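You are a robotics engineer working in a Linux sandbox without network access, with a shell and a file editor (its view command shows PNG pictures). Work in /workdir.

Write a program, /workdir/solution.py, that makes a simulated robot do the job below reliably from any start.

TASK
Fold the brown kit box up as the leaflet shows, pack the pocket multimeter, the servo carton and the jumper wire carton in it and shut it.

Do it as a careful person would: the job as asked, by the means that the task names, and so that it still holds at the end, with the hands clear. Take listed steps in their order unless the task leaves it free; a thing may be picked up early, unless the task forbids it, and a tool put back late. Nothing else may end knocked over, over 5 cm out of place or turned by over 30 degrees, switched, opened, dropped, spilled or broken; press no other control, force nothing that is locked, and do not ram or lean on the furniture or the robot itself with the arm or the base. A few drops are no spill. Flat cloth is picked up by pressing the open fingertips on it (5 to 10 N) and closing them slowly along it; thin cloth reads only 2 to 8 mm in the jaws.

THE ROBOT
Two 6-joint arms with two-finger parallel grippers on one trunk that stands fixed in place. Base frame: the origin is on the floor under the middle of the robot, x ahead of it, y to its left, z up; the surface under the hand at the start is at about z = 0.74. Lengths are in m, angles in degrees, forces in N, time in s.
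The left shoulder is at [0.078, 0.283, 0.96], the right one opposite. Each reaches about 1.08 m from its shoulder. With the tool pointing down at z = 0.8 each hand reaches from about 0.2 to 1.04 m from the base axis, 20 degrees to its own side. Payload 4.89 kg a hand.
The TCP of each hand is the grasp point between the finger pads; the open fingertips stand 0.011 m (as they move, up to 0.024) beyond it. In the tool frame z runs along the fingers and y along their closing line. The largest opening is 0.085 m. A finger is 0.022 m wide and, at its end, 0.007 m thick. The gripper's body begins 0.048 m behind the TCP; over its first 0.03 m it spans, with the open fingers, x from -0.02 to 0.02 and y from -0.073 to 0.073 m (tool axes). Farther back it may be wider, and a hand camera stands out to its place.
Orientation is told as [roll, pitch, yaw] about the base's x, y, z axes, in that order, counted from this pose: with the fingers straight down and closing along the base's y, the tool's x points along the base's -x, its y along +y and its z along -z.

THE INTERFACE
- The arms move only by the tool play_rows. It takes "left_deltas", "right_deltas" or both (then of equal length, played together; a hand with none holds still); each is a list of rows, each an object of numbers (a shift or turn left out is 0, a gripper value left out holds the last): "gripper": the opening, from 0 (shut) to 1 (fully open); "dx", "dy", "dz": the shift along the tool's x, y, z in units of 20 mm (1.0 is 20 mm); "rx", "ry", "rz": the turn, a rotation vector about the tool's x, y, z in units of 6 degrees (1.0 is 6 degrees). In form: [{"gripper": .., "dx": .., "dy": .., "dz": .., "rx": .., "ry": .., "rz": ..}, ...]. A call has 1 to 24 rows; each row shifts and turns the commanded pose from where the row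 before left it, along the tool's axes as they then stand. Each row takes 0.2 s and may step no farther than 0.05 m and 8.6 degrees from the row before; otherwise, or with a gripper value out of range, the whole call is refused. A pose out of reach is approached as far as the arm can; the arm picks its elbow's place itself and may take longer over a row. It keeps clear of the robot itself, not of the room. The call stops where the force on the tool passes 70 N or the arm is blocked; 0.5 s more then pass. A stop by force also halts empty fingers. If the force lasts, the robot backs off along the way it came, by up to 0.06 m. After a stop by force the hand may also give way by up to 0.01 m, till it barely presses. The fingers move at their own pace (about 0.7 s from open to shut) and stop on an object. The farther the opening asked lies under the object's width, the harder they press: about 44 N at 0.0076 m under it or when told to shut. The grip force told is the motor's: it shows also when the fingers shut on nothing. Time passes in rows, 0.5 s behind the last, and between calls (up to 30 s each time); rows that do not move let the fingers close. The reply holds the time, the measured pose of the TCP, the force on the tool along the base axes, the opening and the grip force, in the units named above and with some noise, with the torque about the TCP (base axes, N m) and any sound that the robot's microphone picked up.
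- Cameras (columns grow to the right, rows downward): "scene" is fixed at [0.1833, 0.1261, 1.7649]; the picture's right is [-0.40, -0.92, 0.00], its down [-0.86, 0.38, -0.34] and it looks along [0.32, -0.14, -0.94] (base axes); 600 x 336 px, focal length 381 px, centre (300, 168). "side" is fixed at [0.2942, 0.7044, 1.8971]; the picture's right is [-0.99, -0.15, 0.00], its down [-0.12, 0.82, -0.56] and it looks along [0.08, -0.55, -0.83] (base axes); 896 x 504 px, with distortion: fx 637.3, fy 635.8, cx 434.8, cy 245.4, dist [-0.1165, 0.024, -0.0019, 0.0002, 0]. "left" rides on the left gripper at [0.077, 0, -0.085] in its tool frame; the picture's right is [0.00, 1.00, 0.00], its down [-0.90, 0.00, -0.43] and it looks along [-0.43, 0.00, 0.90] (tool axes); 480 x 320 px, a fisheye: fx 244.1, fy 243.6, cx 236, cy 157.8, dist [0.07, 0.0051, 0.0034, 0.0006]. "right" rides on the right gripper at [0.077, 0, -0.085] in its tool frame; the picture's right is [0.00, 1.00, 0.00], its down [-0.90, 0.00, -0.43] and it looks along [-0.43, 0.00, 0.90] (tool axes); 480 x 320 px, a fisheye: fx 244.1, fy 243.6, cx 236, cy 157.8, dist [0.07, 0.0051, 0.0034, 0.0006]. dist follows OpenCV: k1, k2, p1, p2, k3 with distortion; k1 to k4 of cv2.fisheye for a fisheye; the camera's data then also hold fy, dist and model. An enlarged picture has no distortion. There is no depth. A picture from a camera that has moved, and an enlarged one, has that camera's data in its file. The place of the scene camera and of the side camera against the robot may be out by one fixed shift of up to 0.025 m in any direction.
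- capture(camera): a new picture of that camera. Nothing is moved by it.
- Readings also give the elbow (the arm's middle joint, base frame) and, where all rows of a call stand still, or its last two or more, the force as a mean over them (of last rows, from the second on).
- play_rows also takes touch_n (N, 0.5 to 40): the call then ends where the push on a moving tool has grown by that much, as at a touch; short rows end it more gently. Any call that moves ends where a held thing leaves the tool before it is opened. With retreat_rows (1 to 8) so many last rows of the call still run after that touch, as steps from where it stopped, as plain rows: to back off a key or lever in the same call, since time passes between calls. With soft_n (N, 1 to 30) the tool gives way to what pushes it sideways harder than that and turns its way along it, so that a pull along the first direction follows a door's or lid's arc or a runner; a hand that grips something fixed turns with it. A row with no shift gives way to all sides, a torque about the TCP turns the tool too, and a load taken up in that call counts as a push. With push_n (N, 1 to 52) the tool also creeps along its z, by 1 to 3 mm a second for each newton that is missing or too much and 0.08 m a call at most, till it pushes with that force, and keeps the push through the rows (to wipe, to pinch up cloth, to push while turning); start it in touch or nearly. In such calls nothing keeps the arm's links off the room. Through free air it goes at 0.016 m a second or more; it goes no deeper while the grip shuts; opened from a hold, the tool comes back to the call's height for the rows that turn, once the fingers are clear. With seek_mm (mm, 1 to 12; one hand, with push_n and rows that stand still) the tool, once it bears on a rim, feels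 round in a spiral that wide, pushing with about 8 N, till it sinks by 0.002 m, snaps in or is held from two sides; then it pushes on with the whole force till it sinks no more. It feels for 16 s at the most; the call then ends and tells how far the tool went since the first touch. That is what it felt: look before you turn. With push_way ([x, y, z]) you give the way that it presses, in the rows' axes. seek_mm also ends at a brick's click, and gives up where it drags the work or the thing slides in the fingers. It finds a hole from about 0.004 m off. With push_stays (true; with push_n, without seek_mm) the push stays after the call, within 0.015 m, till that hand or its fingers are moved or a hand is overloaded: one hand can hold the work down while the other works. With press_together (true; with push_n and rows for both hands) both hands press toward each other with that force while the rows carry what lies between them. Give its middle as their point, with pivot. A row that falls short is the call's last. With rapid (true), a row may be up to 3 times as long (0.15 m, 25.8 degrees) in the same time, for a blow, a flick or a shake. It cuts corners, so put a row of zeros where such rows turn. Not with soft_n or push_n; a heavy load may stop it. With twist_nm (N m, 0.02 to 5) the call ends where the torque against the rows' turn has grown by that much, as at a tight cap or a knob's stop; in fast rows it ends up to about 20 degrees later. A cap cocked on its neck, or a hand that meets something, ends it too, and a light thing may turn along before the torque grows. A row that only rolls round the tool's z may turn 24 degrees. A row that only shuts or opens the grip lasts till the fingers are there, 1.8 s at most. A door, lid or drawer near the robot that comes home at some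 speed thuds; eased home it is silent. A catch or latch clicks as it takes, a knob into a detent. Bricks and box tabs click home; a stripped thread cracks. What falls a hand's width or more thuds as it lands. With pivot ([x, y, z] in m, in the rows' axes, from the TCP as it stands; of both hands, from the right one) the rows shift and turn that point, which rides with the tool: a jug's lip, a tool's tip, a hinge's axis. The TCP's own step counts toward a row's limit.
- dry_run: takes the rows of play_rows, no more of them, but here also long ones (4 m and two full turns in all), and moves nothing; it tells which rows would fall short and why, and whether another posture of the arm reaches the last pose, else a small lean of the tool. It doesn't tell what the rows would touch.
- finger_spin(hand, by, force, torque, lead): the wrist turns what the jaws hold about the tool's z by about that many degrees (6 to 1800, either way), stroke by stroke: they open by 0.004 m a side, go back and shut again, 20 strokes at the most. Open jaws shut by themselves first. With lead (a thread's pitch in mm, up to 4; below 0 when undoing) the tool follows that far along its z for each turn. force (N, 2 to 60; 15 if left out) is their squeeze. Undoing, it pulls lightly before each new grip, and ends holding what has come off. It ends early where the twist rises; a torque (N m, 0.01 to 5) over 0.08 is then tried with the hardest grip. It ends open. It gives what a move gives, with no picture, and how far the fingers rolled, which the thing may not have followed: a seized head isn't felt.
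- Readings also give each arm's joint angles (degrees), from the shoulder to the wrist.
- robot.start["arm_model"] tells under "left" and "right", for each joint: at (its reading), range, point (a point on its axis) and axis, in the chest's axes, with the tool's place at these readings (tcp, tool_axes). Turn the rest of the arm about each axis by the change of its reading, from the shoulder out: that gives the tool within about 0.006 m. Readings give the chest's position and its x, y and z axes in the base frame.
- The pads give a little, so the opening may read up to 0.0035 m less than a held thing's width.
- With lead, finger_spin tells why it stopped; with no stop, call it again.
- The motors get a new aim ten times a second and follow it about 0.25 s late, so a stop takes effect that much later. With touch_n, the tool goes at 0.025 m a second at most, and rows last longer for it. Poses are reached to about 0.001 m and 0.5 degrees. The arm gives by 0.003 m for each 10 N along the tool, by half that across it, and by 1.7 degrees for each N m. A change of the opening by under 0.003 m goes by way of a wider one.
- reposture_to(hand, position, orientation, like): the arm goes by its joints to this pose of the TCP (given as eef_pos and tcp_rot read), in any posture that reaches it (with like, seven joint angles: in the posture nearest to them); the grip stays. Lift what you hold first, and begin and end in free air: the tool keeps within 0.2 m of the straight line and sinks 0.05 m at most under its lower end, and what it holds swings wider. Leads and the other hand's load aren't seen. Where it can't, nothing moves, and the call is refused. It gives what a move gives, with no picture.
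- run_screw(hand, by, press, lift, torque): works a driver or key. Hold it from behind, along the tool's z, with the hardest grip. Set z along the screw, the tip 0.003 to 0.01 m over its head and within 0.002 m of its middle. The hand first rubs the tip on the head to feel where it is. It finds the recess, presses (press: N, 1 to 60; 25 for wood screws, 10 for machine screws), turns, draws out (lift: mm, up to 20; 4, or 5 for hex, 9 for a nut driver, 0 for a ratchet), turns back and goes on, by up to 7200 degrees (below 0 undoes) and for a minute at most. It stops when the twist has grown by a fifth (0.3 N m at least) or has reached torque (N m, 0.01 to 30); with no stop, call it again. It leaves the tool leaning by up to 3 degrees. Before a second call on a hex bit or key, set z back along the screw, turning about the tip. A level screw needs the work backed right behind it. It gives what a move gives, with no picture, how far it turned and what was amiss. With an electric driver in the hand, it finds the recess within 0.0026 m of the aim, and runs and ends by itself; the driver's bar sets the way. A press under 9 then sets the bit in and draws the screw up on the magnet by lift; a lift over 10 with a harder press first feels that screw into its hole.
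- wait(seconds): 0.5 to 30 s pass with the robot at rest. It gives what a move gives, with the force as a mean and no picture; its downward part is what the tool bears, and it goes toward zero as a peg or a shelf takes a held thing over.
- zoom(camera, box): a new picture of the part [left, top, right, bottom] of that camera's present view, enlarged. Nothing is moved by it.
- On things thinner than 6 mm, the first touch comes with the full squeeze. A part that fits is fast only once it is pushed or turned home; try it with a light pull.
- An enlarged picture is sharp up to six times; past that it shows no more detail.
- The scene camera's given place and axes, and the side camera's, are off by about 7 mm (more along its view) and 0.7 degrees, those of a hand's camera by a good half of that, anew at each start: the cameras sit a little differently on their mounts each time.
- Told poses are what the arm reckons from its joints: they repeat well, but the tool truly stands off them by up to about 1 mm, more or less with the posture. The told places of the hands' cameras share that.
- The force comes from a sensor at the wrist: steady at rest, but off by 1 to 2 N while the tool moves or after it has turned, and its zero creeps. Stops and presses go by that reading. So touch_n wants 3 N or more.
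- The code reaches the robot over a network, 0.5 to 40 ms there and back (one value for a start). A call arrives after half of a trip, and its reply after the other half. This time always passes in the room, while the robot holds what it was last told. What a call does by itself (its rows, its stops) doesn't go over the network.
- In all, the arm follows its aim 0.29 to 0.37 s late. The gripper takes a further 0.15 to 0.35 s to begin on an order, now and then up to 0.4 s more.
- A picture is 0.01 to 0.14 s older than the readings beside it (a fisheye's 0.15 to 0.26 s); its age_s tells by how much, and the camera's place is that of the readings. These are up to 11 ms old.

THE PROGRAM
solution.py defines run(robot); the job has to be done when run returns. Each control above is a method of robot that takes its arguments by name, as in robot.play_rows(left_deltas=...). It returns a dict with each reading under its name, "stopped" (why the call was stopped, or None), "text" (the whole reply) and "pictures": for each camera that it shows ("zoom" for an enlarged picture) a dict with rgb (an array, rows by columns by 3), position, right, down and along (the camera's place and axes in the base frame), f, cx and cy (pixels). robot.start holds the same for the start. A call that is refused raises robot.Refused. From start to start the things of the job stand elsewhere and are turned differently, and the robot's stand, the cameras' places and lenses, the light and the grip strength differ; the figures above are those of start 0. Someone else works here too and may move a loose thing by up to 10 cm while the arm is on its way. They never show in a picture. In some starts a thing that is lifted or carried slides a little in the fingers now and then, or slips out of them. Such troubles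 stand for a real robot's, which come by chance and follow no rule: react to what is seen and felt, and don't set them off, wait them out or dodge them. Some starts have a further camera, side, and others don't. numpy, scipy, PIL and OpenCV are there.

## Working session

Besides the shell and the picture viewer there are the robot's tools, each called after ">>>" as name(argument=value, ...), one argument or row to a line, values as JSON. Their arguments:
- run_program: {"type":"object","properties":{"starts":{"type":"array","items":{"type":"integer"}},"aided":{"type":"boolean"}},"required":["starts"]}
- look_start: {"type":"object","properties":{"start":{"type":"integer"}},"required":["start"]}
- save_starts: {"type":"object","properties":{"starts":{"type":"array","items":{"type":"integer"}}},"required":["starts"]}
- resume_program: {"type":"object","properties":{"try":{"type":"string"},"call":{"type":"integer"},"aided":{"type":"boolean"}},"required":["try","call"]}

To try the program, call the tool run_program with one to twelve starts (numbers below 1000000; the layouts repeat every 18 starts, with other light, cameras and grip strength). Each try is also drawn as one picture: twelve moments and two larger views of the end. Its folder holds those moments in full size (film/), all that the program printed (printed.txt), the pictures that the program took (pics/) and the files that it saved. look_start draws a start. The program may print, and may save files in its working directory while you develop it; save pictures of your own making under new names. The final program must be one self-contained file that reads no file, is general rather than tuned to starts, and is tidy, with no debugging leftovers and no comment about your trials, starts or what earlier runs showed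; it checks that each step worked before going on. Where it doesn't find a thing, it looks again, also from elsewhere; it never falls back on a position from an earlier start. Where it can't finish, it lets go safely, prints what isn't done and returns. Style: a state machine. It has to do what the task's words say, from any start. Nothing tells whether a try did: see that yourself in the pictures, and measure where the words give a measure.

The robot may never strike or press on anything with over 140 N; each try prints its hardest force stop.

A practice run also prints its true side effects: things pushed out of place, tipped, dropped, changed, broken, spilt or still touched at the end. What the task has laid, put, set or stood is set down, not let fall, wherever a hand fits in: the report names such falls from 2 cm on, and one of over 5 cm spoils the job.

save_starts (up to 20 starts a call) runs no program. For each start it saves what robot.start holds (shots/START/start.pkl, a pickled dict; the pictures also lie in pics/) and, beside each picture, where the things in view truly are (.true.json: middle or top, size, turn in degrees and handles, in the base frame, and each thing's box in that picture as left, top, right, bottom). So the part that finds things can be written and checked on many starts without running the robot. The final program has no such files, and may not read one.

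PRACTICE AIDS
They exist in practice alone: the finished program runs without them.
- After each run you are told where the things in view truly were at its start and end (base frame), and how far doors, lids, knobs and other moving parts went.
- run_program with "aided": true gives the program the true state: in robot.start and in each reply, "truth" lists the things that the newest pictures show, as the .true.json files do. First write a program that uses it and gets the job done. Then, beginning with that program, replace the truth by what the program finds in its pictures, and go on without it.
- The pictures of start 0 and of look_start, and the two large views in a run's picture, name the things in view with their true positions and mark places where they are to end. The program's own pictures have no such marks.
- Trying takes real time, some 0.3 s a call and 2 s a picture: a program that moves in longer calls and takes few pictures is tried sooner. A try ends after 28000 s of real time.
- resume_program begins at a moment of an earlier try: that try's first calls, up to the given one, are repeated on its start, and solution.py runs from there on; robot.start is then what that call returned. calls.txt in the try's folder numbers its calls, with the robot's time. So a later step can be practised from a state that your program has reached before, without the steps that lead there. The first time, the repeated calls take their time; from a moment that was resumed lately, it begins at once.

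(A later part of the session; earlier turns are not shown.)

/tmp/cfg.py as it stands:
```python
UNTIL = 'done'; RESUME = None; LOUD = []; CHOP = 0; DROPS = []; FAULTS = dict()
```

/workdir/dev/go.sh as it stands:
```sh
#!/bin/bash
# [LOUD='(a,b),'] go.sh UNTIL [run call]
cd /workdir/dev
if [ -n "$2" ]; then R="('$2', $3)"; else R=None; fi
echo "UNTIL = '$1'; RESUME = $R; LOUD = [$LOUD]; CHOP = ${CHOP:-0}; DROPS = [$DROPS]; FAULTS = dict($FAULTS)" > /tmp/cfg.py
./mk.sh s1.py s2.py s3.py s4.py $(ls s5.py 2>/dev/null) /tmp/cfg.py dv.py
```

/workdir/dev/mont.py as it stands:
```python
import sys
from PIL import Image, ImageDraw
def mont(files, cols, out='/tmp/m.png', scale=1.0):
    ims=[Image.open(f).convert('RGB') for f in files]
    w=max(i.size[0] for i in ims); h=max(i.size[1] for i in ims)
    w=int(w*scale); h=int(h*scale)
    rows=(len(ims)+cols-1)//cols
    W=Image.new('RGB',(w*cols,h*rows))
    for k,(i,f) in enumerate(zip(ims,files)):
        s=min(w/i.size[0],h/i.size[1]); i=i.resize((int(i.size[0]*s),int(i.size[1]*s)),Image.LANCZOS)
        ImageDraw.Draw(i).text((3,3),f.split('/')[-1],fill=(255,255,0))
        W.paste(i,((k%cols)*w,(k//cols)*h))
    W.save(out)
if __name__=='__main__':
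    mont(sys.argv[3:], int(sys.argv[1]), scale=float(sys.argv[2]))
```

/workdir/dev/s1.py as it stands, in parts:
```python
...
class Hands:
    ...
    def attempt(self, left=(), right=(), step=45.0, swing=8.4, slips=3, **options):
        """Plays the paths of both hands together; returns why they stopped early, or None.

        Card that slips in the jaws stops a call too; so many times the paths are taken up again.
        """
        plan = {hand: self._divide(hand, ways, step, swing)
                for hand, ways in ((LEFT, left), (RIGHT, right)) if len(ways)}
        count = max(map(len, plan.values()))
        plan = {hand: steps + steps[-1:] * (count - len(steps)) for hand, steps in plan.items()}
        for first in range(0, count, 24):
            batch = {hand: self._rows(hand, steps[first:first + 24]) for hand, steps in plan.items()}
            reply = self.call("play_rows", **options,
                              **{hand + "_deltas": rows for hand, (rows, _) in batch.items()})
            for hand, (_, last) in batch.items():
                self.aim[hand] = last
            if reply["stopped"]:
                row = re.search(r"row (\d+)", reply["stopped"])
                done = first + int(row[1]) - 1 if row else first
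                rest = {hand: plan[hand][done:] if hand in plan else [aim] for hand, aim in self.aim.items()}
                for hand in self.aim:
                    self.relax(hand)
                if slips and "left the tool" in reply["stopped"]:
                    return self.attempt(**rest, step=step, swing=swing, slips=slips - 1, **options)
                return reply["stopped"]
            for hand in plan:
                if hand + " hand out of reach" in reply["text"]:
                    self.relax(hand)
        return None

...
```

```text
truly, at the start (base frame, m): brown kit box middle [0.51, -0.166, 0.741], turned 170.0 degrees; pocket multimeter middle [0.378, 0.19, 0.748], turned -130.0 degrees; brown kit box inside top [0.51, -0.167, 0.743], turned 170.0 degrees; servo carton middle [0.505, 0.122, 0.75], turned 179.0 degrees; jumper wire carton middle [0.723, 0.144, 0.748], turned -111.0 degrees; brown kit box left back ear middle [0.614, -0.292, 0.741], turned to 0.0 degrees (shut 90.0, open 0.0); box leaflet middle [0.781, -0.162, 0.873], turned -93.0 degrees; brown kit box left side middle [0.634, -0.188, 0.741], turned to 0.0 degrees (shut 90.0, open 0.0); brown kit box back wall middle [0.491, -0.27, 0.741], turned to -0.0 degrees (shut 90.0, open 0.0); yellow patch plug middle [0.5, 0.278, 0.746], turned -90.0 degrees; brown kit box left lid wing middle [0.586, -0.392, 0.741], turned to 0.0 degrees (shut 90.0, open 0.0); brown kit box lid middle [0.473, -0.368, 0.741], turned to 0.0 degrees (shut 90.0, open 0.0); yellow patch plug middle [0.5, 0.368, 0.746], turned -90.0 degrees; brown kit box left front ear middle [0.653, -0.082, 0.741], turned to -0.0 degrees (shut 90.0, open 0.0); brown kit box front wall middle [0.529, -0.061, 0.741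], turned to -0.0 degrees (shut 90.0, open 0.0); blue patch plug middle [0.5, 0.423, 0.746], turned -90.0 degrees
truly, at the end (base frame, m): brown kit box middle [0.489, -0.031, 0.741], turned -180.0 degrees; pocket multimeter middle [0.445, -0.055, 0.751], turned -180.0 degrees; brown kit box inside top [0.489, -0.033, 0.743], turned -180.0 degrees; servo carton middle [0.525, 0.006, 0.753], turned 180.0 degrees; jumper wire carton middle [0.531, -0.061, 0.751], turned 0.0 degrees; brown kit box wall top middle [0.489, 0.047, 0.79], turned to 88.4 degrees (shut 90.0, open 0.0); brown kit box right front ear middle [0.417, 0.047, 0.766], turned to 89.6 degrees (shut 90.0, open 0.0); brown kit box lid middle [0.489, -0.038, 0.79], turned to 91.9 degrees (shut 90.0, open 0.0); brown kit box right lid wing middle [0.394, -0.035, 0.772], turned to 93.8 degrees (shut 90.0, open 0.0); brown kit box lid flap middle [0.489, 0.039, 0.772], turned to 87.5 degrees (shut 90.0, open 0.0); brown kit box right side middle [0.388, -0.031, 0.766], turned to 89.9 degrees (shut 90.0, open 0.0); brown kit box inner wall middle [0.489, 0.043, 0.766], turned to 90.8 degrees (shut 90.0, open 0.0); brown kit box front wall middle [0.489, 0.051, 0.766], turned to 89.4 degrees (shut 90.0, open 0.0); brown kit box right back ear middle [0.415, -0.11, 0.766], turned to 89.4 degrees (shut 90.0, open 0.0); brown kit box left front ear middle [0.562, 0.047, 0.766], turned to 89.6 degrees (shut 90.0, open 0.0); brown kit box back wall middle [0.489, -0.114, 0.766], turned to 87.3 degrees (shut 90.0, open 0.0)
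truly, parts that move: brown kit box left back ear turns from 90 (shut) to 0 (open) degrees: 0 at the start, -45.3 to 171.1 on the way, 89.4 at the end; brown kit box left side turns from 90 (shut) to 0 (open) degrees: 0 at the start, 0 to 150.9 on the way, 89.8 at the end; brown kit box back wall turns from 90 (shut) to 0 (open) degrees: -0 at the start, -1 to 90.5 on the way, 87.3 at the end; brown kit box left lid wing turns from 90 (shut) to 0 (open) degrees: 0 at the start, 0 to 160.5 on the way, 94.9 at the end; brown kit box lid turns from 90 (shut) to 0 (open) degrees: 0 at the start, -1.9 to 91.9 on the way, 91.9 at the end; brown kit box left front ear turns from 90 (shut) to 0 (open) degrees: -0 at the start, -45.4 to 168.2 on the way, 89.6 at the end; brown kit box front wall turns from 90 (shut) to 0 (open) degrees: -0 at the start, -0.1 to 90.5 on the way, 89.4 at the end; brown kit box right back ear turns from 90 (shut) to 0 (open) degrees: 0 at the start, -51.3 to 172 on the way, 89.4 at the end
The box is folded, packed and shut.
```

```bash
cd /workdir/dev; ls ../runs/076_start127/pics/*left.png | tail -26 | xargs -n1 basename | tr '\n' ' '; echo; ls ../runs/076_start2016/pics/*.png | sed -n 20,36p | xargs -n1 basename | tr '\n' ' '; a=$(ls ../runs/076_start126/pics/*left.png | tail -2 | head -1); b=$(ls ../runs/076_start127/pics/*left.png | tail -24 | head -8);  c=$(ls ../runs/076_start127/pics/*left.png | tail -9 | head -7); python3 mont.py 4 0.62 $a $b $c
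```

```text
261_left.png 264_left.png 268_left.png 278_left.png 281_left.png 285_left.png 291_left.png 294_left.png 297_left.png 304_left.png 307_left.png 314_left.png 322_left.png 325_left.png 328_left.png 335_left.png 343_left.png 346_left.png 349_left.png 360_left.png 364_left.png 370_left.png 373_left.png 380_left.png 388_left.png 410_left.png 
100_left.png 108_left.png 121_left.png 140_right.png 143_left.png 149_left.png 170_left.png 181_left.png 186_right.png 215_right.png 222_left.png 234_left.png 241_right.png 252_right.png 262_right.png 268_right.png 284_right.png 
```

View /tmp/m.png

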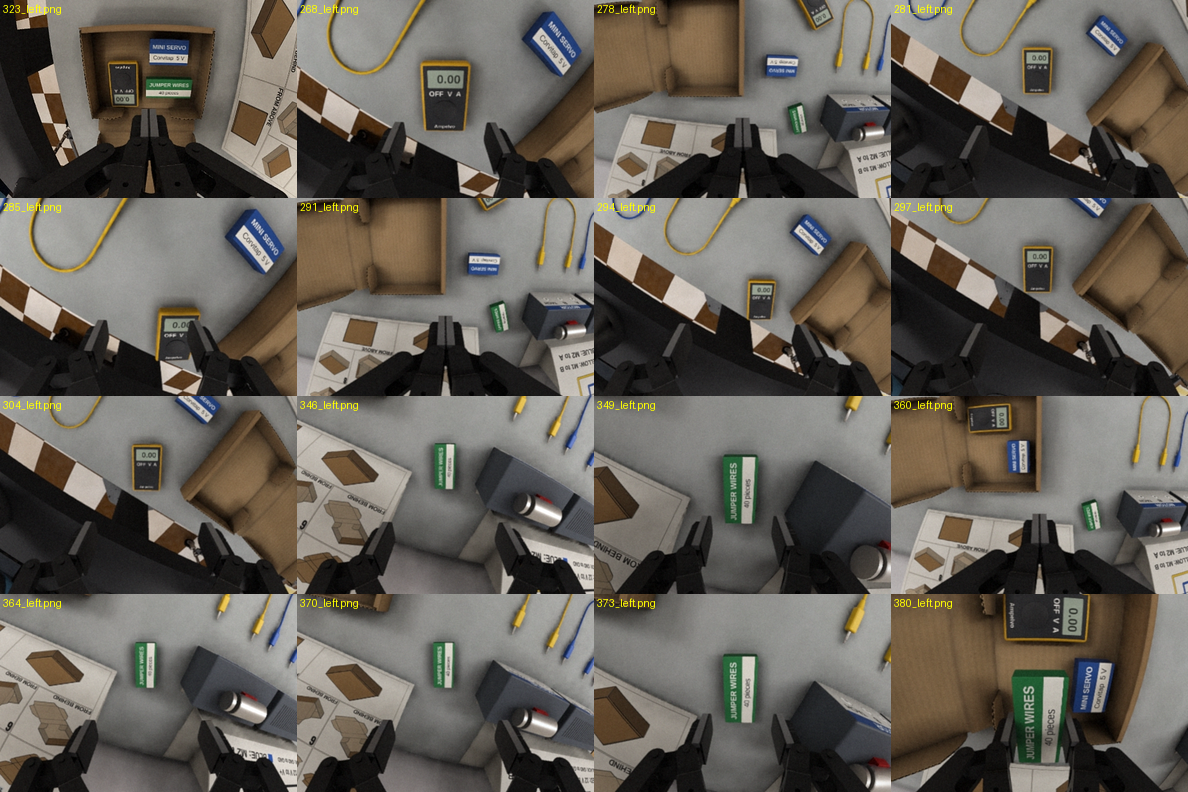

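```bash
cd /workdir/dev; P=../runs/076_start2016/pics; python3 mont.py 3 0.85 $P/108_left.png $P/121_left.png $P/140_right.png $P/143_left.png $P/149_left.png $P/170_left.png; sed -n 100,150p ../runs/076_start2016/calls.txt | tr '\n' ';' | sed 's/play_rows/p/g' | cut -c1-1200
```

```text
100 229.8 s p;101 231.3 s p;102 233.5 s p;103 235.7 s p;104 237.2 s wait;105 238.5 s p;106 240.6 s p;107 242.3 s p;108 244.2 s p;109 247.1 s p;110 248.2 s p;111 249.2 s wait;112 249.2 s capture;113 250.7 s p;114 251.8 s wait;115 251.8 s capture;116 255.3 s p;117 257.0 s p;118 258.5 s p;119 259.5 s wait;120 259.6 s capture;121 264.0 s p;122 266.7 s p;123 272.2 s p;124 273.1 s p;125 275.4 s p;126 276.9 s p;127 277.8 s p;128 278.9 s p;129 281.1 s p;130 282.6 s wait;131 284.7 s p;132 286.8 s p;133 288.9 s p;134 292.4 s p;135 295.5 s p;136 297.8 s p;137 299.5 s p;138 300.6 s wait;139 300.6 s capture;140 302.1 s p;141 304.0 s p;142 308.2 s p;143 310.5 s p;144 312.2 s p;145 314.3 s p;146 317.6 s p;147 318.6 s wait;148 318.6 s capture;149 321.9 s p;150 323.6 s p;
```

View /tmp/m.png

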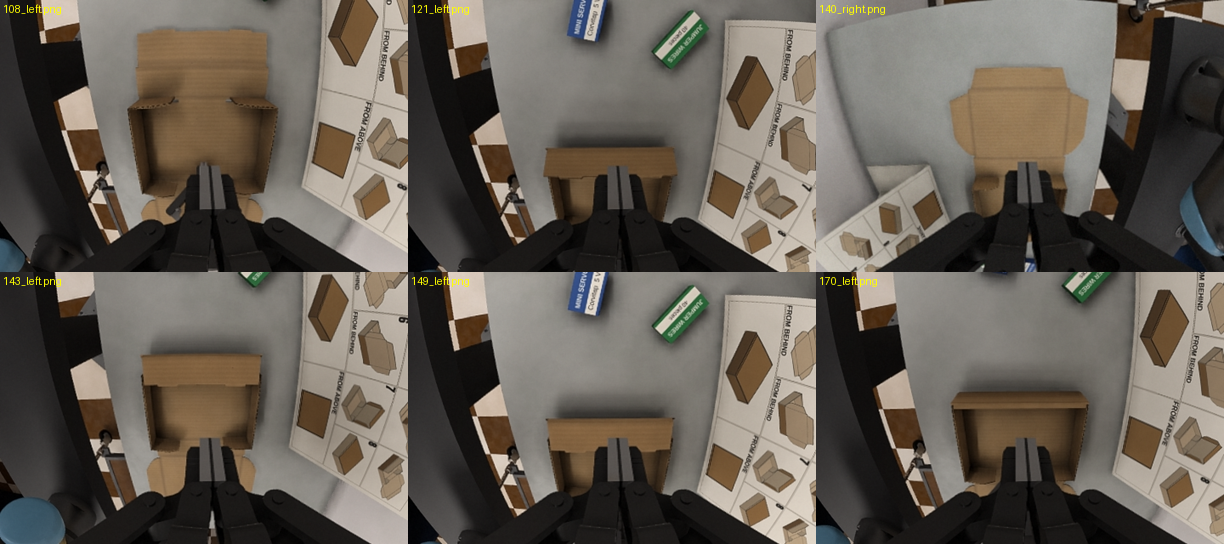

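```bash
cd /workdir/dev; sed -n 88,104p ../runs/076_start2016/calls.txt | tr '\n' ';' | sed 's/play_rows/p/g'; LOUD='(96,108),' ./go.sh slide
```

```text
88 192.9 s p;89 197.6 s p;90 201.3 s p;91 207.8 s wait;92 210.7 s p;93 212.8 s p;94 213.8 s wait;95 213.8 s capture;96 218.5 s p;97 221.2 s p;98 226.7 s p;99 227.6 s p;100 229.8 s p;101 231.3 s p;102 233.5 s p;103 235.7 s p;104 237.2 s wait;
```

>>> run_program(
  starts=[2016],
  aided=true,
)

```text
start 2016: the program ran to its end; ended at 257 s after 115 calls; force stops 0; side effects: homebox is still touched; picture: runs/077_start2016/film.png
truly, at the start (base frame, m): brown kit box middle [0.416, -0.117, 0.741], turned 162.0 degrees; pocket multimeter middle [0.303, 0.266, 0.748], turned -105.0 degrees; brown kit box inside top [0.416, -0.118, 0.743], turned 162.0 degrees; servo carton middle [0.414, 0.177, 0.75], turned 75.0 degrees; jumper wire carton middle [0.548, 0.143, 0.748], turned -132.0 degrees; wiring chart middle [0.747, 0.585, 0.915], turned -90.0 degrees; brown kit box left back ear middle [0.504, -0.255, 0.741], turned to 0.0 degrees (shut 90.0, open 0.0); box leaflet middle [0.729, -0.027, 0.873], turned -87.0 degrees; brown kit box left side middle [0.536, -0.154, 0.741], turned to 0.0 degrees (shut 90.0, open 0.0); brown kit box left lid wing middle [0.463, -0.351, 0.741], turned to 0.0 degrees (shut 90.0, open 0.0); yellow patch plug middle [0.45, 0.328, 0.746], turned -90.0 degrees; yellow patch plug middle [0.45, 0.418, 0.746], turned -90.0 degrees; brown kit box left front ear middle [0.568, -0.052, 0.741], turned to -0.0 degrees (shut 90.0, open 0.0); blue patch plug middle [0.45, 0.473, 0.746], turned -90.0 degrees; brown kit box back wall middle [0.384, -0.217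, 0.741], turned to -0.0 degrees (shut 90.0, open 0.0); brown kit box lid middle [0.354, -0.313, 0.741], turned to 0.0 degrees (shut 90.0, open 0.0)
truly, at the end (base frame, m): brown kit box middle [0.436, -0.126, 0.741], turned 178.0 degrees; pocket multimeter middle [0.303, 0.266, 0.748], turned -105.0 degrees; brown kit box inside top [0.436, -0.128, 0.743], turned 178.0 degrees; servo carton middle [0.414, 0.177, 0.75], turned 75.0 degrees; jumper wire carton middle [0.548, 0.143, 0.748], turned -132.0 degrees; brown kit box back wall middle [0.432, -0.232, 0.742], turned to 0.4 degrees (shut 90.0, open 0.0); brown kit box left back ear middle [0.507, -0.208, 0.765], turned to 87.3 degrees (shut 90.0, open 0.0); brown kit box right back ear middle [0.358, -0.205, 0.765], turned to 81.9 degrees (shut 90.0, open 0.0); brown kit box left side middle [0.537, -0.13, 0.766], turned to 90.1 degrees (shut 90.0, open 0.0); brown kit box right side middle [0.335, -0.122, 0.766], turned to 90.1 degrees (shut 90.0, open 0.0); brown kit box inner wall middle [0.439, -0.052, 0.766], turned to 89.0 degrees (shut 90.0, open 0.0); brown kit box wall top middle [0.439, -0.048, 0.79], turned to 90.2 degrees (shut 90.0, open 0.0); brown kit box front wall middle [0.439, -0.044, 0.766], turned to 89.4 degrees (shut 90.0, open 0.0); brown kit box left front ear middle [0.511, -0.051, 0.765], turned to 89.6 degrees (shut 90.0, open 0.0); brown kit box right front ear middle [0.367, -0.045, 0.765], turned to 89.6 degrees (shut 90.0, open 0.0); brown kit box lid middle [0.428, -0.332, 0.742], turned to -0.4 degrees (shut 90.0, open 0.0)
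truly, parts that move: brown kit box left back ear turns from 90 (shut) to 0 (open) degrees: 0 at the start, -51.8 to 170.1 on the way, 87.3 at the end; brown kit box left side turns from 90 (shut) to 0 (open) degrees: 0 at the start, 0 to 152.7 on the way, 90.1 at the end; brown kit box left lid wing turns from 90 (shut) to 0 (open) degrees: 0 at the start, 0 to 0.6 on the way, 0.6 at the end; brown kit box left front ear turns from 90 (shut) to 0 (open) degrees: -0 at the start, -51.9 to 166.5 on the way, 89.6 at the end; brown kit box back wall turns from 90 (shut) to 0 (open) degrees: -0 at the start, -1.4 to 0.4 on the way, 0.4 at the end; brown kit box lid turns from 90 (shut) to 0 (open) degrees: 0 at the start, -0.4 to 1.1 on the way, -0.4 at the end; brown kit box inner wall turns from 90 (shut) to 0 (open) degrees: 0 at the start, 0 to 108.8 on the way, 89 at the end; brown kit box right front ear turns from 90 (shut) to 0 (open) degrees: -0 at the start, -56.6 to 164.9 on the way, 89.6 at the end
```

```bash
cd /workdir/dev; cp final_v2.py ../solution.py; sed -n '/== front/,$p' ../runs/077_start2016/log.txt | cut -c1-200 | head -40
```

```text
== front call=84 t=185.5
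[95] l box 436,-127,-2.3 m0.89 err [-1.  -1.4] 0.3 front=52/51 top=51/49
== roll call=95 t=215.8
    96 l[ -0.3 140.5  48.6] e[-0.3 -0.1  0.5] F[-4. -2. -3.] w43.2 top=49 inner=12 front=51 earNf=86 sideN=89
    97 l[-0.4 76.  49.2] e[-0.4  0.4  1.1] F[-3. -0. -2.] w43.2 top=57 inner=12 front=82 earNf=89 sideN=89
    98 l[-0.2 69.7 34.8] e[-0.2  1.2  2.8] F[-2.  2.  2.] w23.7 top=98 inner=34 front=90 earNf=90 sideN=90
    99 l[-0.3 70.  34.5] e[-0.3  1.1  3.1] F[-4.  2.  1.] w22.7 top=98 inner=36 front=90 earNf=90 sideN=90
    100 l[ 0.1 67.4 12.7] e[0.  0.5 3.5] F[-2. -0.  4.] w28.8 inner=54 top=98 front=90 earNf=90 sideN=90
   NOTE 101 ['stopped in row 3 (left hand): the held thing left the tool; the commanded pose is now the measured one']
    101 l[-0.2 70.2 10.7] e[-0.2 -3.5  0.8] F[-3. -4. -1.] w23.7 inner=62 front=89 top=97 earNf=90 sideN=90
    102 l[-0.2 70.3 10.8] e[-0.3 -3.2  0.9] F[ -3. -13.  -3.] w23.7 r[  2.1 -40.2   8.5] e[ 2.  -0.6 12. ] F[-6. -1. 37.] w0.0 inner=63 front=89 top=96 earNf=90 sideN=90
    103 l[-0.1 73.4 11.3] e[-0.1 -5.8  1.7] F[ -3. -20.  -0.] w20.3 inner=78 front=89 top=86 earNf=90 sideN=90
   NOTE 104 ['stopped in row 4 (left hand): the held thing left the tool; the commanded pose is now the measured one']
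    104 l[ 0.1 76.9 12.1] e[ 0.  -9.4  3.4] F[-2. -5. -2.] w16.8 inner=92 front=89 top=77 earNf=90 sideN=90
    105 l[ 0.3 79.8 12.6] e[ 0.2 -6.9  4. ] F[ -0. -26.   3.] w12.0 r[  2.3 -36.7   8.7] e[ 2.2  2.7 12. ] F[-2. 11. 36.] w0.0 inner=106 front=90 top=70 earNf=90 sideN=90
== lock call=106 t=239.1
    107 l[ 0.4 80.7 12. ] e[0.5 2.6 4.3] F[-5.  4.  8.] w9.1 inner=109 front=90 top=71 earNf=90 sideN=90
    108 l[ 0.6 79.7 11.9] e[0.6 2.  4.2] F[-4.  5.  5.] w9.9 inner=106 front=90 top=74 earNf=90 sideN=90
   NOTE 109 ['heard: click, click']
[115] l box 439,-127,-2.4 m0.88 err [-3.1  1.3] 0.4 
== slide call=115 t=257.3
```

```bash
cd /workdir; cmp dev/final_v2.py solution.py && echo same
```

```text
same
```

>>> run_program(
  starts=[180001,270002,360004,450007,540009,630010,720011,810012,900014,990015,99016,9017],
)

```text
start 180001: the program ran to its end; ended at 624 s after 302 calls; force stops 0; side effects: none; picture: runs/078_start180001/film.png
truly, at the start (base frame, m): brown kit box middle [0.419, -0.158, 0.741], turned -179.0 degrees; pocket multimeter middle [0.335, 0.196, 0.748], turned -55.0 degrees; brown kit box inside top [0.419, -0.159, 0.743], turned -179.0 degrees; servo carton middle [0.467, 0.133, 0.75], turned -90.0 degrees; jumper wire carton middle [0.609, 0.196, 0.748], turned -159.0 degrees; box leaflet middle [0.718, -0.078, 0.873], turned -96.0 degrees; brown kit box left side middle [0.545, -0.155, 0.741], turned to 0.0 degrees (shut 90.0, open 0.0); brown kit box left back ear middle [0.547, -0.26, 0.741], turned to 0.0 degrees (shut 90.0, open 0.0); wiring chart middle [0.747, 0.535, 0.915], turned -90.0 degrees; yellow patch plug middle [0.45, 0.278, 0.746], turned -90.0 degrees; brown kit box left front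 ear middle [0.542, -0.048, 0.741], turned to -0.0 degrees (shut 90.0, open 0.0); brown kit box left lid wing middle [0.539, -0.365, 0.741], turned to 0.0 degrees (shut 90.0, open 0.0); brown kit box back wall middle [0.421, -0.263, 0.741], turned to -0.0 degrees (shut 90.0, open 0.0); yellow patch plug middle [0.45, 0.368, 0.746], turned -90.0 degrees; blue patch plug middle [0.45, 0.423, 0.746], turned -90.0 degrees; brown kit box front wall middle [0.417, -0.052, 0.741], turned to -0.0 degrees (shut 90.0, open 0.0)
truly, at the end (base frame, m): brown kit box middle [0.421, -0.03, 0.741], turned 180.0 degrees; pocket multimeter middle [0.377, -0.052, 0.751], turned 0.0 degrees; brown kit box inside top [0.421, -0.032, 0.743], turned 180.0 degrees; servo carton middle [0.458, 0.011, 0.753], turned 180.0 degrees; jumper wire carton middle [0.462, -0.06, 0.751], turned 180.0 degrees; brown kit box wall top middle [0.421, 0.049, 0.79], turned to 88.5 degrees (shut 90.0, open 0.0); brown kit box right front ear middle [0.349, 0.049, 0.766], turned to 89.6 degrees (shut 90.0, open 0.0); brown kit box lid middle [0.421, -0.037, 0.791], turned to 91.9 degrees (shut 90.0, open 0.0); brown kit box right lid wing middle [0.325, -0.033, 0.772], turned to 93.8 degrees (shut 90.0, open 0.0); brown kit box lid flap middle [0.421, 0.04, 0.772], turned to 87.6 degrees (shut 90.0, open 0.0); brown kit box right side middle [0.319, -0.03, 0.766], turned to 90.0 degrees (shut 90.0, open 0.0); brown kit box inner wall middle [0.421, 0.045, 0.766], turned to 90.7 degrees (shut 90.0, open 0.0); brown kit box front wall middle [0.421, 0.052, 0.766], turned to 89.4 degrees (shut 90.0, open 0.0); brown kit box right back ear middle [0.346, -0.108, 0.765], turned to 89.4 degrees (shut 90.0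, open 0.0); brown kit box left front ear middle [0.493, 0.048, 0.766], turned to 89.6 degrees (shut 90.0, open 0.0); brown kit box back wall middle [0.42, -0.113, 0.766], turned to 87.3 degrees (shut 90.0, open 0.0)
truly, parts that move: brown kit box left side turns from 90 (shut) to 0 (open) degrees: 0 at the start, 0 to 151.3 on the way, 89.9 at the end; brown kit box left back ear turns from 90 (shut) to 0 (open) degrees: 0 at the start, -46.9 to 172 on the way, 89.4 at the end; brown kit box left front ear turns from 90 (shut) to 0 (open) degrees: -0 at the start, -46.9 to 166.5 on the way, 89.6 at the end; brown kit box left lid wing turns from 90 (shut) to 0 (open) degrees: 0 at the start, 0 to 159 on the way, 93.9 at the end; brown kit box back wall turns from 90 (shut) to 0 (open) degrees: -0 at the start, -1.3 to 90.5 on the way, 87.3 at the end; brown kit box front wall turns from 90 (shut) to 0 (open) degrees: -0 at the start, -0.1 to 90.9 on the way, 89.4 at the end; brown kit box right back ear turns from 90 (shut) to 0 (open) degrees: 0 at the start, -53 to 171.8 on the way, 89.4 at the end; brown kit box lid turns from 90 (shut) to 0 (open) degrees: 0 at the start, -1.7 to 91.9 on the way, 91.9 at the end
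The box is folded, packed and shut.

start 270002: the program ran to its end; ended at 610 s after 303 calls; force stops 0; side effects: none; picture: runs/078_start270002/film.png
truly, at the start (base frame, m): brown kit box middle [0.382, -0.068, 0.741], turned -161.0 degrees; pocket multimeter middle [0.287, 0.152, 0.748], turned 160.0 degrees; brown kit box inside top [0.383, -0.07, 0.743], turned -161.0 degrees; servo carton middle [0.41, 0.188, 0.75], turned -165.0 degrees; jumper wire carton middle [0.512, 0.15, 0.748], turned 125.0 degrees; wiring chart middle [0.697, 0.585, 0.915], turned -90.0 degrees; box leaflet middle [0.695, -0.09, 0.873], turned -90.0 degrees; brown kit box left back ear middle [0.535, -0.126, 0.741], turned to 0.0 degrees (shut 90.0, open 0.0); brown kit box left side middle [0.501, -0.027, 0.741], turned to 0.0 degrees (shut 90.0, open 0.0); brown kit box left lid wing middle [0.56, -0.228, 0.741], turned to 0.0 degrees (shut 90.0, open 0.0); brown kit box back wall middle [0.417, -0.168, 0.741], turned to -0.0 degrees (shut 90.0, open 0.0); brown kit box lid middle [0.45, -0.263, 0.741], turned to 0.0 degrees (shut 90.0, open 0.0); brown kit box left front ear middle [0.466, 0.075, 0.741], turned to -0.0 degrees (shut 90.0, open 0.0); brown kit box front wall middle [0.348, 0.032, 0.741], turned to -0.0 degrees (shut 90.0, open 0.0); brown kit box lid flap middle [0.482, -0.354, 0.741], turned to 0.0 degrees (shut 90.0, open 0.0); brown kit box wall top middle [0.339, 0.058, 0.741], turned to -0.0 degrees (shut 90.0, open 0.0)
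truly, at the end (base frame, m): brown kit box middle [0.413, -0.03, 0.741], turned 180.0 degrees; pocket multimeter middle [0.369, -0.052, 0.751], turned 180.0 degrees; brown kit box inside top [0.413, -0.031, 0.743], turned 180.0 degrees; servo carton middle [0.45, 0.01, 0.753], turned 180.0 degrees; jumper wire carton middle [0.453, -0.06, 0.751], turned 179.0 degrees; brown kit box wall top middle [0.413, 0.049, 0.79], turned to 89.0 degrees (shut 90.0, open 0.0); brown kit box right front ear middle [0.341, 0.049, 0.766], turned to 89.6 degrees (shut 90.0, open 0.0); brown kit box lid middle [0.413, -0.037, 0.79], turned to 91.9 degrees (shut 90.0, open 0.0); brown kit box right lid wing middle [0.317, -0.033, 0.772], turned to 93.8 degrees (shut 90.0, open 0.0); brown kit box lid flap middle [0.413, 0.041, 0.772], turned to 87.6 degrees (shut 90.0, open 0.0); brown kit box right side middle [0.311, -0.029, 0.766], turned to 89.2 degrees (shut 90.0, open 0.0); brown kit box inner wall middle [0.413, 0.045, 0.766], turned to 90.2 degrees (shut 90.0, open 0.0); brown kit box front wall middle [0.413, 0.052, 0.766], turned to 89.4 degrees (shut 90.0, open 0.0); brown kit box right back ear middle [0.338, -0.108, 0.766], turned to 89.4 degrees (shut 90.0, open 0.0); brown kit box left front ear middle [0.486, 0.048, 0.766], turned to 89.6 degrees (shut 90.0, open 0.0); brown kit box back wall middle [0.412, -0.112, 0.766], turned to 87.3 degrees (shut 90.0, open 0.0)
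truly, parts that move: brown kit box left back ear turns from 90 (shut) to 0 (open) degrees: 0 at the start, -45.3 to 172 on the way, 89.4 at the end; brown kit box left side turns from 90 (shut) to 0 (open) degrees: 0 at the start, 0 to 150.9 on the way, 89.8 at the end; brown kit box left lid wing turns from 90 (shut) to 0 (open) degrees: 0 at the start, 0 to 159.2 on the way, 94 at the end; brown kit box back wall turns from 90 (shut) to 0 (open) degrees: -0 at the start, -0.9 to 90.5 on the way, 87.3 at the end; brown kit box lid turns from 90 (shut) to 0 (open) degrees: 0 at the start, -1.8 to 91.9 on the way, 91.9 at the end; brown kit box left front ear turns from 90 (shut) to 0 (open) degrees: -0 at the start, -45.3 to 167.6 on the way, 89.6 at the end; brown kit box front wall turns from 90 (shut) to 0 (open) degrees: -0 at the start, -0.1 to 91 on the way, 89.4 at the end; brown kit box lid flap turns from 90 (shut) to 0 (open) degrees: 0 at the start, 0 to 114 on the way, 87.6 at the end
The box is folded, packed and shut.

start 360004: the program ran to its end; ended at 676 s after 332 calls; force stops 0; side effects: none; picture: runs/078_start360004/film.png
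truly, at the start (base frame, m): brown kit box middle [0.415, -0.209, 0.741], turned 152.0 degrees; pocket multimeter middle [0.326, 0.06, 0.748], turned -15.0 degrees; brown kit box inside top [0.414, -0.21, 0.743], turned 152.0 degrees; servo carton middle [0.41, 0.056, 0.75], turned 103.0 degrees; jumper wire carton middle [0.572, 0.022, 0.748], turned -112.0 degrees; yellow patch plug middle [0.449, 0.178, 0.746], turned -90.0 degrees; box leaflet middle [0.736, -0.315, 0.873], turned -88.0 degrees; yellow patch plug middle [0.449, 0.268, 0.746], turned -90.0 degrees; blue patch plug middle [0.449, 0.323, 0.746], turned -90.0 degrees; brown kit box inner wall middle [0.49, -0.067, 0.741], turned to -0.0 degrees (shut 90.0, open 0.0); brown kit box left back ear middle [0.477, -0.36, 0.741], turned to 0.0 degrees (shut 90.0, open 0.0); yellow patch lead middle [0.349, 0.223, 0.743]; brown kit box left side middle [0.526, -0.267, 0.741], turned to 0.0 degrees (shut 90.0, open 0.0); brown kit box wall top middle [0.477, -0.091, 0.741], turned to -0.0 degrees (shut 90.0, open 0.0); brown kit box left lid wing middle [0.419, -0.448, 0.741], turned to 0.0 degrees (shut 90.0, open 0.0); brown kit box front wall middle [0.465, -0.115, 0.741], turned to -0.0 degrees (shut 90.0, open 0.0)
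truly, at the end (base frame, m): brown kit box middle [0.449, -0.11, 0.741], turned 179.0 degrees; pocket multimeter middle [0.404, -0.131, 0.751], turned 0.0 degrees; brown kit box inside top [0.449, -0.112, 0.743], turned 179.0 degrees; servo carton middle [0.486, -0.073, 0.753], turned 0.0 degrees; jumper wire carton middle [0.49, -0.141, 0.751], turned 0.0 degrees; brown kit box wall top middle [0.45, -0.032, 0.79], turned to 87.5 degrees (shut 90.0, open 0.0); brown kit box right front ear middle [0.378, -0.031, 0.765], turned to 89.6 degrees (shut 90.0, open 0.0); brown kit box lid middle [0.449, -0.117, 0.791], turned to 91.8 degrees (shut 90.0, open 0.0); brown kit box right lid wing middle [0.353, -0.113, 0.772], turned to 93.4 degrees (shut 90.0, open 0.0); brown kit box lid flap middle [0.45, -0.04, 0.772], turned to 87.6 degrees (shut 90.0, open 0.0); brown kit box right side middle [0.348, -0.109, 0.766], turned to 90.2 degrees (shut 90.0, open 0.0); brown kit box inner wall middle [0.45, -0.035, 0.766], turned to 91.6 degrees (shut 90.0, open 0.0); brown kit box front wall middle [0.45, -0.028, 0.766], turned to 89.4 degrees (shut 90.0, open 0.0); brown kit box right back ear middle [0.374, -0.188, 0.765], turned to 89.4 degrees (shut 90.0, open 0.0); brown kit box left front ear middle [0.522, -0.032, 0.766], turned to 89.6 degrees (shut 90.0, open 0.0); brown kit box back wall middle [0.449, -0.193, 0.766], turned to 87.3 degrees (shut 90.0, open 0.0)
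truly, parts that move: brown kit box inner wall turns from 90 (shut) to 0 (open) degrees: -0 at the start, -0 to 108.7 on the way, 91.6 at the end; brown kit box left back ear turns from 90 (shut) to 0 (open) degrees: 0 at the start, -45.3 to 169.8 on the way, 89.4 at the end; brown kit box left side turns from 90 (shut) to 0 (open) degrees: 0 at the start, 0 to 150.9 on the way, 89.9 at the end; brown kit box wall top turns from 90 (shut) to 0 (open) degrees: -0 at the start, -0.1 to 97.2 on the way, 87.5 at the end; brown kit box left lid wing turns from 90 (shut) to 0 (open) degrees: 0 at the start, 0 to 158.2 on the way, 93.5 at the end; brown kit box front wall turns from 90 (shut) to 0 (open) degrees: -0 at the start, -0.1 to 91.3 on the way, 89.4 at the end; brown kit box back wall turns from 90 (shut) to 0 (open) degrees: -0 at the start, -0.5 to 90.5 on the way, 87.3 at the end; brown kit box right side turns from 90 (shut) to 0 (open) degrees: 0 at the start, 0 to 151.7 on the way, 90.2 at the end
pick: the pocket multimeter is no longer under the hand
The box is folded, packed and shut.

start 450007: the program ran to its end; ended at 620 s after 301 calls; force stops 0; side effects: none; picture: runs/078_start450007/film.png
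truly, at the start (base frame, m): brown kit box middle [0.46, -0.179, 0.741], turned 174.0 degrees; pocket multimeter middle [0.384, 0.159, 0.748], turned 139.0 degrees; brown kit box inside top [0.46, -0.181, 0.743], turned 174.0 degrees; servo carton middle [0.609, 0.143, 0.75], turned 41.0 degrees; jumper wire carton middle [0.505, 0.054, 0.748], turned -5.0 degrees; box leaflet middle [0.761, -0.156, 0.873], turned -85.0 degrees; brown kit box left back ear middle [0.573, -0.298, 0.741], turned to 0.0 degrees (shut 90.0, open 0.0); yellow patch plug middle [0.5, 0.228, 0.746], turned -90.0 degrees; brown kit box left side middle [0.585, -0.193, 0.741], turned to 0.0 degrees (shut 90.0, open 0.0); yellow patch plug middle [0.5, 0.318, 0.746], turned -90.0 degrees; brown kit box left lid wing middle [0.551, -0.4, 0.741], turned to 0.0 degrees (shut 90.0, open 0.0); yellow patch lead middle [0.399, 0.273, 0.743]; brown kit box back wall middle [0.448, -0.284, 0.741], turned to -0.0 degrees (shut 90.0, open 0.0); brown kit box left front ear middle [0.597, -0.087, 0.741], turned to -0.0 degrees (shut 90.0, open 0.0); blue patch plug middle [0.5, 0.373, 0.746], turned -90.0 degrees; brown kit box lid middle [0.437, -0.384, 0.741], turned to 0.0 degrees (shut 90.0, open 0.0)
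truly, at the end (base frame, m): brown kit box middle [0.463, -0.101, 0.741], turned 179.0 degrees; pocket multimeter middle [0.417, -0.125, 0.751], turned 179.0 degrees; brown kit box inside top [0.463, -0.103, 0.743], turned 179.0 degrees; servo carton middle [0.498, -0.065, 0.753], turned 0.0 degrees; jumper wire carton middle [0.502, -0.133, 0.751], turned -1.0 degrees; brown kit box wall top middle [0.463, -0.023, 0.79], turned to 88.7 degrees (shut 90.0, open 0.0); brown kit box right front ear middle [0.391, -0.022, 0.766], turned to 89.6 degrees (shut 90.0, open 0.0); brown kit box lid middle [0.462, -0.108, 0.79], turned to 92.0 degrees (shut 90.0, open 0.0); brown kit box right lid wing middle [0.367, -0.104, 0.772], turned to 94.4 degrees (shut 90.0, open 0.0); brown kit box lid flap middle [0.463, -0.031, 0.772], turned to 87.4 degrees (shut 90.0, open 0.0); brown kit box right side middle [0.361, -0.1, 0.766], turned to 89.9 degrees (shut 90.0, open 0.0); brown kit box inner wall middle [0.463, -0.026, 0.766], turned to 90.6 degrees (shut 90.0, open 0.0); brown kit box front wall middle [0.463, -0.019, 0.766], turned to 89.4 degrees (shut 90.0, open 0.0); brown kit box right back ear middle [0.387, -0.179, 0.765], turned to 89.4 degrees (shut 90.0, open 0.0); brown kit box left front ear middle [0.536, -0.023, 0.766], turned to 89.6 degrees (shut 90.0, open 0.0); brown kit box back wall middle [0.462, -0.184, 0.766], turned to 87.3 degrees (shut 90.0, open 0.0)
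truly, parts that move: brown kit box left back ear turns from 90 (shut) to 0 (open) degrees: 0 at the start, -56.1 to 168.2 on the way, 89.4 at the end; brown kit box left side turns from 90 (shut) to 0 (open) degrees: 0 at the start, 0 to 153.9 on the way, 89.9 at the end; brown kit box left lid wing turns from 90 (shut) to 0 (open) degrees: 0 at the start, 0 to 159 on the way, 94.1 at the end; brown kit box back wall turns from 90 (shut) to 0 (open) degrees: -0 at the start, -0.5 to 90.6 on the way, 87.3 at the end; brown kit box left front ear turns from 90 (shut) to 0 (open) degrees: -0 at the start, -56.2 to 165.8 on the way, 89.6 at the end; brown kit box lid turns from 90 (shut) to 0 (open) degrees: 0 at the start, -1.8 to 92 on the way, 92 at the end; brown kit box inner wall turns from 90 (shut) to 0 (open) degrees: -0 at the start, -0 to 108.7 on the way, 90.6 at the end; brown kit box right back ear turns from 90 (shut) to 0 (open) degrees: 0 at the start, -58.9 to 172 on the way, 89.4 at the end
The box is folded, packed and shut.

start 540009: the program ran to its end; ended at 684 s after 356 calls; force stops 0; side effects: none; picture: runs/078_start540009/film.png
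truly, at the start (base frame, m): brown kit box middle [0.517, -0.127, 0.741], turned 163.0 degrees; pocket multimeter middle [0.377, 0.155, 0.748], turned -139.0 degrees; brown kit box inside top [0.516, -0.128, 0.743], turned 163.0 degrees; servo carton middle [0.494, 0.126, 0.75], turned -8.0 degrees; jumper wire carton middle [0.611, 0.151, 0.748], turned -15.0 degrees; yellow patch plug middle [0.5, 0.228, 0.746], turned -90.0 degrees; yellow patch plug middle [0.5, 0.318, 0.746], turned -90.0 degrees; yellow patch lead middle [0.399, 0.273, 0.743]; blue patch plug middle [0.5, 0.373, 0.746], turned -90.0 degrees; brown kit box back wall middle [0.485, -0.227, 0.741], turned to -0.0 degrees (shut 90.0, open 0.0); brown kit box left side middle [0.637, -0.164, 0.741], turned to 0.0 degrees (shut 90.0, open 0.0); brown kit box left back ear middle [0.605, -0.265, 0.741], turned to 0.0 degrees (shut 90.0, open 0.0); brown kit box front wall middle [0.549, -0.026, 0.741], turned to -0.0 degrees (shut 90.0, open 0.0); box leaflet middle [0.795, -0.19, 0.873], turned -90.0 degrees; brown kit box right side middle [0.397, -0.089, 0.741], turned to 0.0 degrees (shut 90.0, open 0.0); brown kit box wall top middle [0.557, 0.0, 0.741], turned to -0.0 degrees (shut 90.0, open 0.0)
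truly, at the end (base frame, m): brown kit box middle [0.487, -0.029, 0.741], turned 180.0 degrees; pocket multimeter middle [0.442, -0.051, 0.751], turned 180.0 degrees; brown kit box inside top [0.487, -0.03, 0.743], turned 180.0 degrees; servo carton middle [0.523, 0.009, 0.753], turned 0.0 degrees; jumper wire carton middle [0.528, -0.057, 0.751], turned 0.0 degrees; brown kit box wall top middle [0.487, 0.05, 0.79], turned to 88.2 degrees (shut 90.0, open 0.0); brown kit box right front ear middle [0.415, 0.05, 0.766], turned to 89.6 degrees (shut 90.0, open 0.0); brown kit box lid middle [0.487, -0.036, 0.791], turned to 91.9 degrees (shut 90.0, open 0.0); brown kit box right lid wing middle [0.391, -0.032, 0.772], turned to 93.5 degrees (shut 90.0, open 0.0); brown kit box lid flap middle [0.487, 0.042, 0.772], turned to 87.5 degrees (shut 90.0, open 0.0); brown kit box right side middle [0.385, -0.028, 0.766], turned to 89.9 degrees (shut 90.0, open 0.0); brown kit box inner wall middle [0.487, 0.046, 0.766], turned to 91.1 degrees (shut 90.0, open 0.0); brown kit box front wall middle [0.487, 0.053, 0.766], turned to 89.4 degrees (shut 90.0, open 0.0); brown kit box right back ear middle [0.412, -0.107, 0.765], turned to 89.4 degrees (shut 90.0, open 0.0); brown kit box left front ear middle [0.559, 0.049, 0.766], turned to 89.6 degrees (shut 90.0, open 0.0); brown kit box back wall middle [0.486, -0.111, 0.766], turned to 87.3 degrees (shut 90.0, open 0.0)
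truly, parts that move: brown kit box back wall turns from 90 (shut) to 0 (open) degrees: -0 at the start, -0.9 to 90.5 on the way, 87.3 at the end; brown kit box left side turns from 90 (shut) to 0 (open) degrees: 0 at the start, 0 to 151.9 on the way, 89.9 at the end; brown kit box left back ear turns from 90 (shut) to 0 (open) degrees: 0 at the start, -49 to 169.3 on the way, 89.4 at the end; brown kit box front wall turns from 90 (shut) to 0 (open) degrees: -0 at the start, -0.1 to 90.9 on the way, 89.4 at the end; brown kit box right side turns from 90 (shut) to 0 (open) degrees: 0 at the start, 0 to 153.3 on the way, 89.9 at the end; brown kit box wall top turns from 90 (shut) to 0 (open) degrees: -0 at the start, -0.2 to 97.7 on the way, 88.2 at the end; brown kit box right back ear turns from 90 (shut) to 0 (open) degrees: 0 at the start, -54.3 to 172 on the way, 89.4 at the end; brown kit box right lid wing turns from 90 (shut) to 0 (open) degrees: 0 at the start, 0 to 158.1 on the way, 93.5 at the end
pick: a finger met something beside the jumper wire carton
pick: a finger met something beside the jumper wire carton
pick: a finger met something beside the jumper wire carton
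The box is folded, packed and shut.

start 630010: the program ran to its end; ended at 629 s after 316 calls; force stops 0; side effects: none; picture: runs/078_start630010/film.png
truly, at the start (base frame, m): brown kit box middle [0.393, -0.267, 0.741], turned 168.0 degrees; pocket multimeter middle [0.377, 0.057, 0.748], turned -162.0 degrees; brown kit box inside top [0.392, -0.269, 0.743], turned 168.0 degrees; servo carton middle [0.535, -0.007, 0.75], turned 76.0 degrees; jumper wire carton middle [0.472, 0.096, 0.748], turned -63.0 degrees; brown kit box left back ear middle [0.492, -0.397, 0.741], turned to 0.0 degrees (shut 90.0, open 0.0); brown kit box left side middle [0.515, -0.294, 0.741], turned to 0.0 degrees (shut 90.0, open 0.0); box leaflet middle [0.694, -0.237, 0.873], turned -90.0 degrees; brown kit box left lid wing middle [0.46, -0.497, 0.741], turned to 0.0 degrees (shut 90.0, open 0.0); brown kit box back wall middle [0.37, -0.371, 0.741], turned to -0.0 degrees (shut 90.0, open 0.0); brown kit box lid middle [0.348, -0.469, 0.741], turned to 0.0 degrees (shut 90.0, open 0.0); brown kit box left front ear middle [0.538, -0.189, 0.741], turned to -0.0 degrees (shut 90.0, open 0.0); brown kit box front wall middle [0.415, -0.164, 0.741], turned to -0.0 degrees (shut 90.0, open 0.0); yellow patch plug middle [0.4, 0.178, 0.746], turned -90.0 degrees; brown kit box lid flap middle [0.328, -0.563, 0.741], turned to 0.0 degrees (shut 90.0, open 0.0); wiring chart middle [0.697, 0.435, 0.915], turned -90.0 degrees
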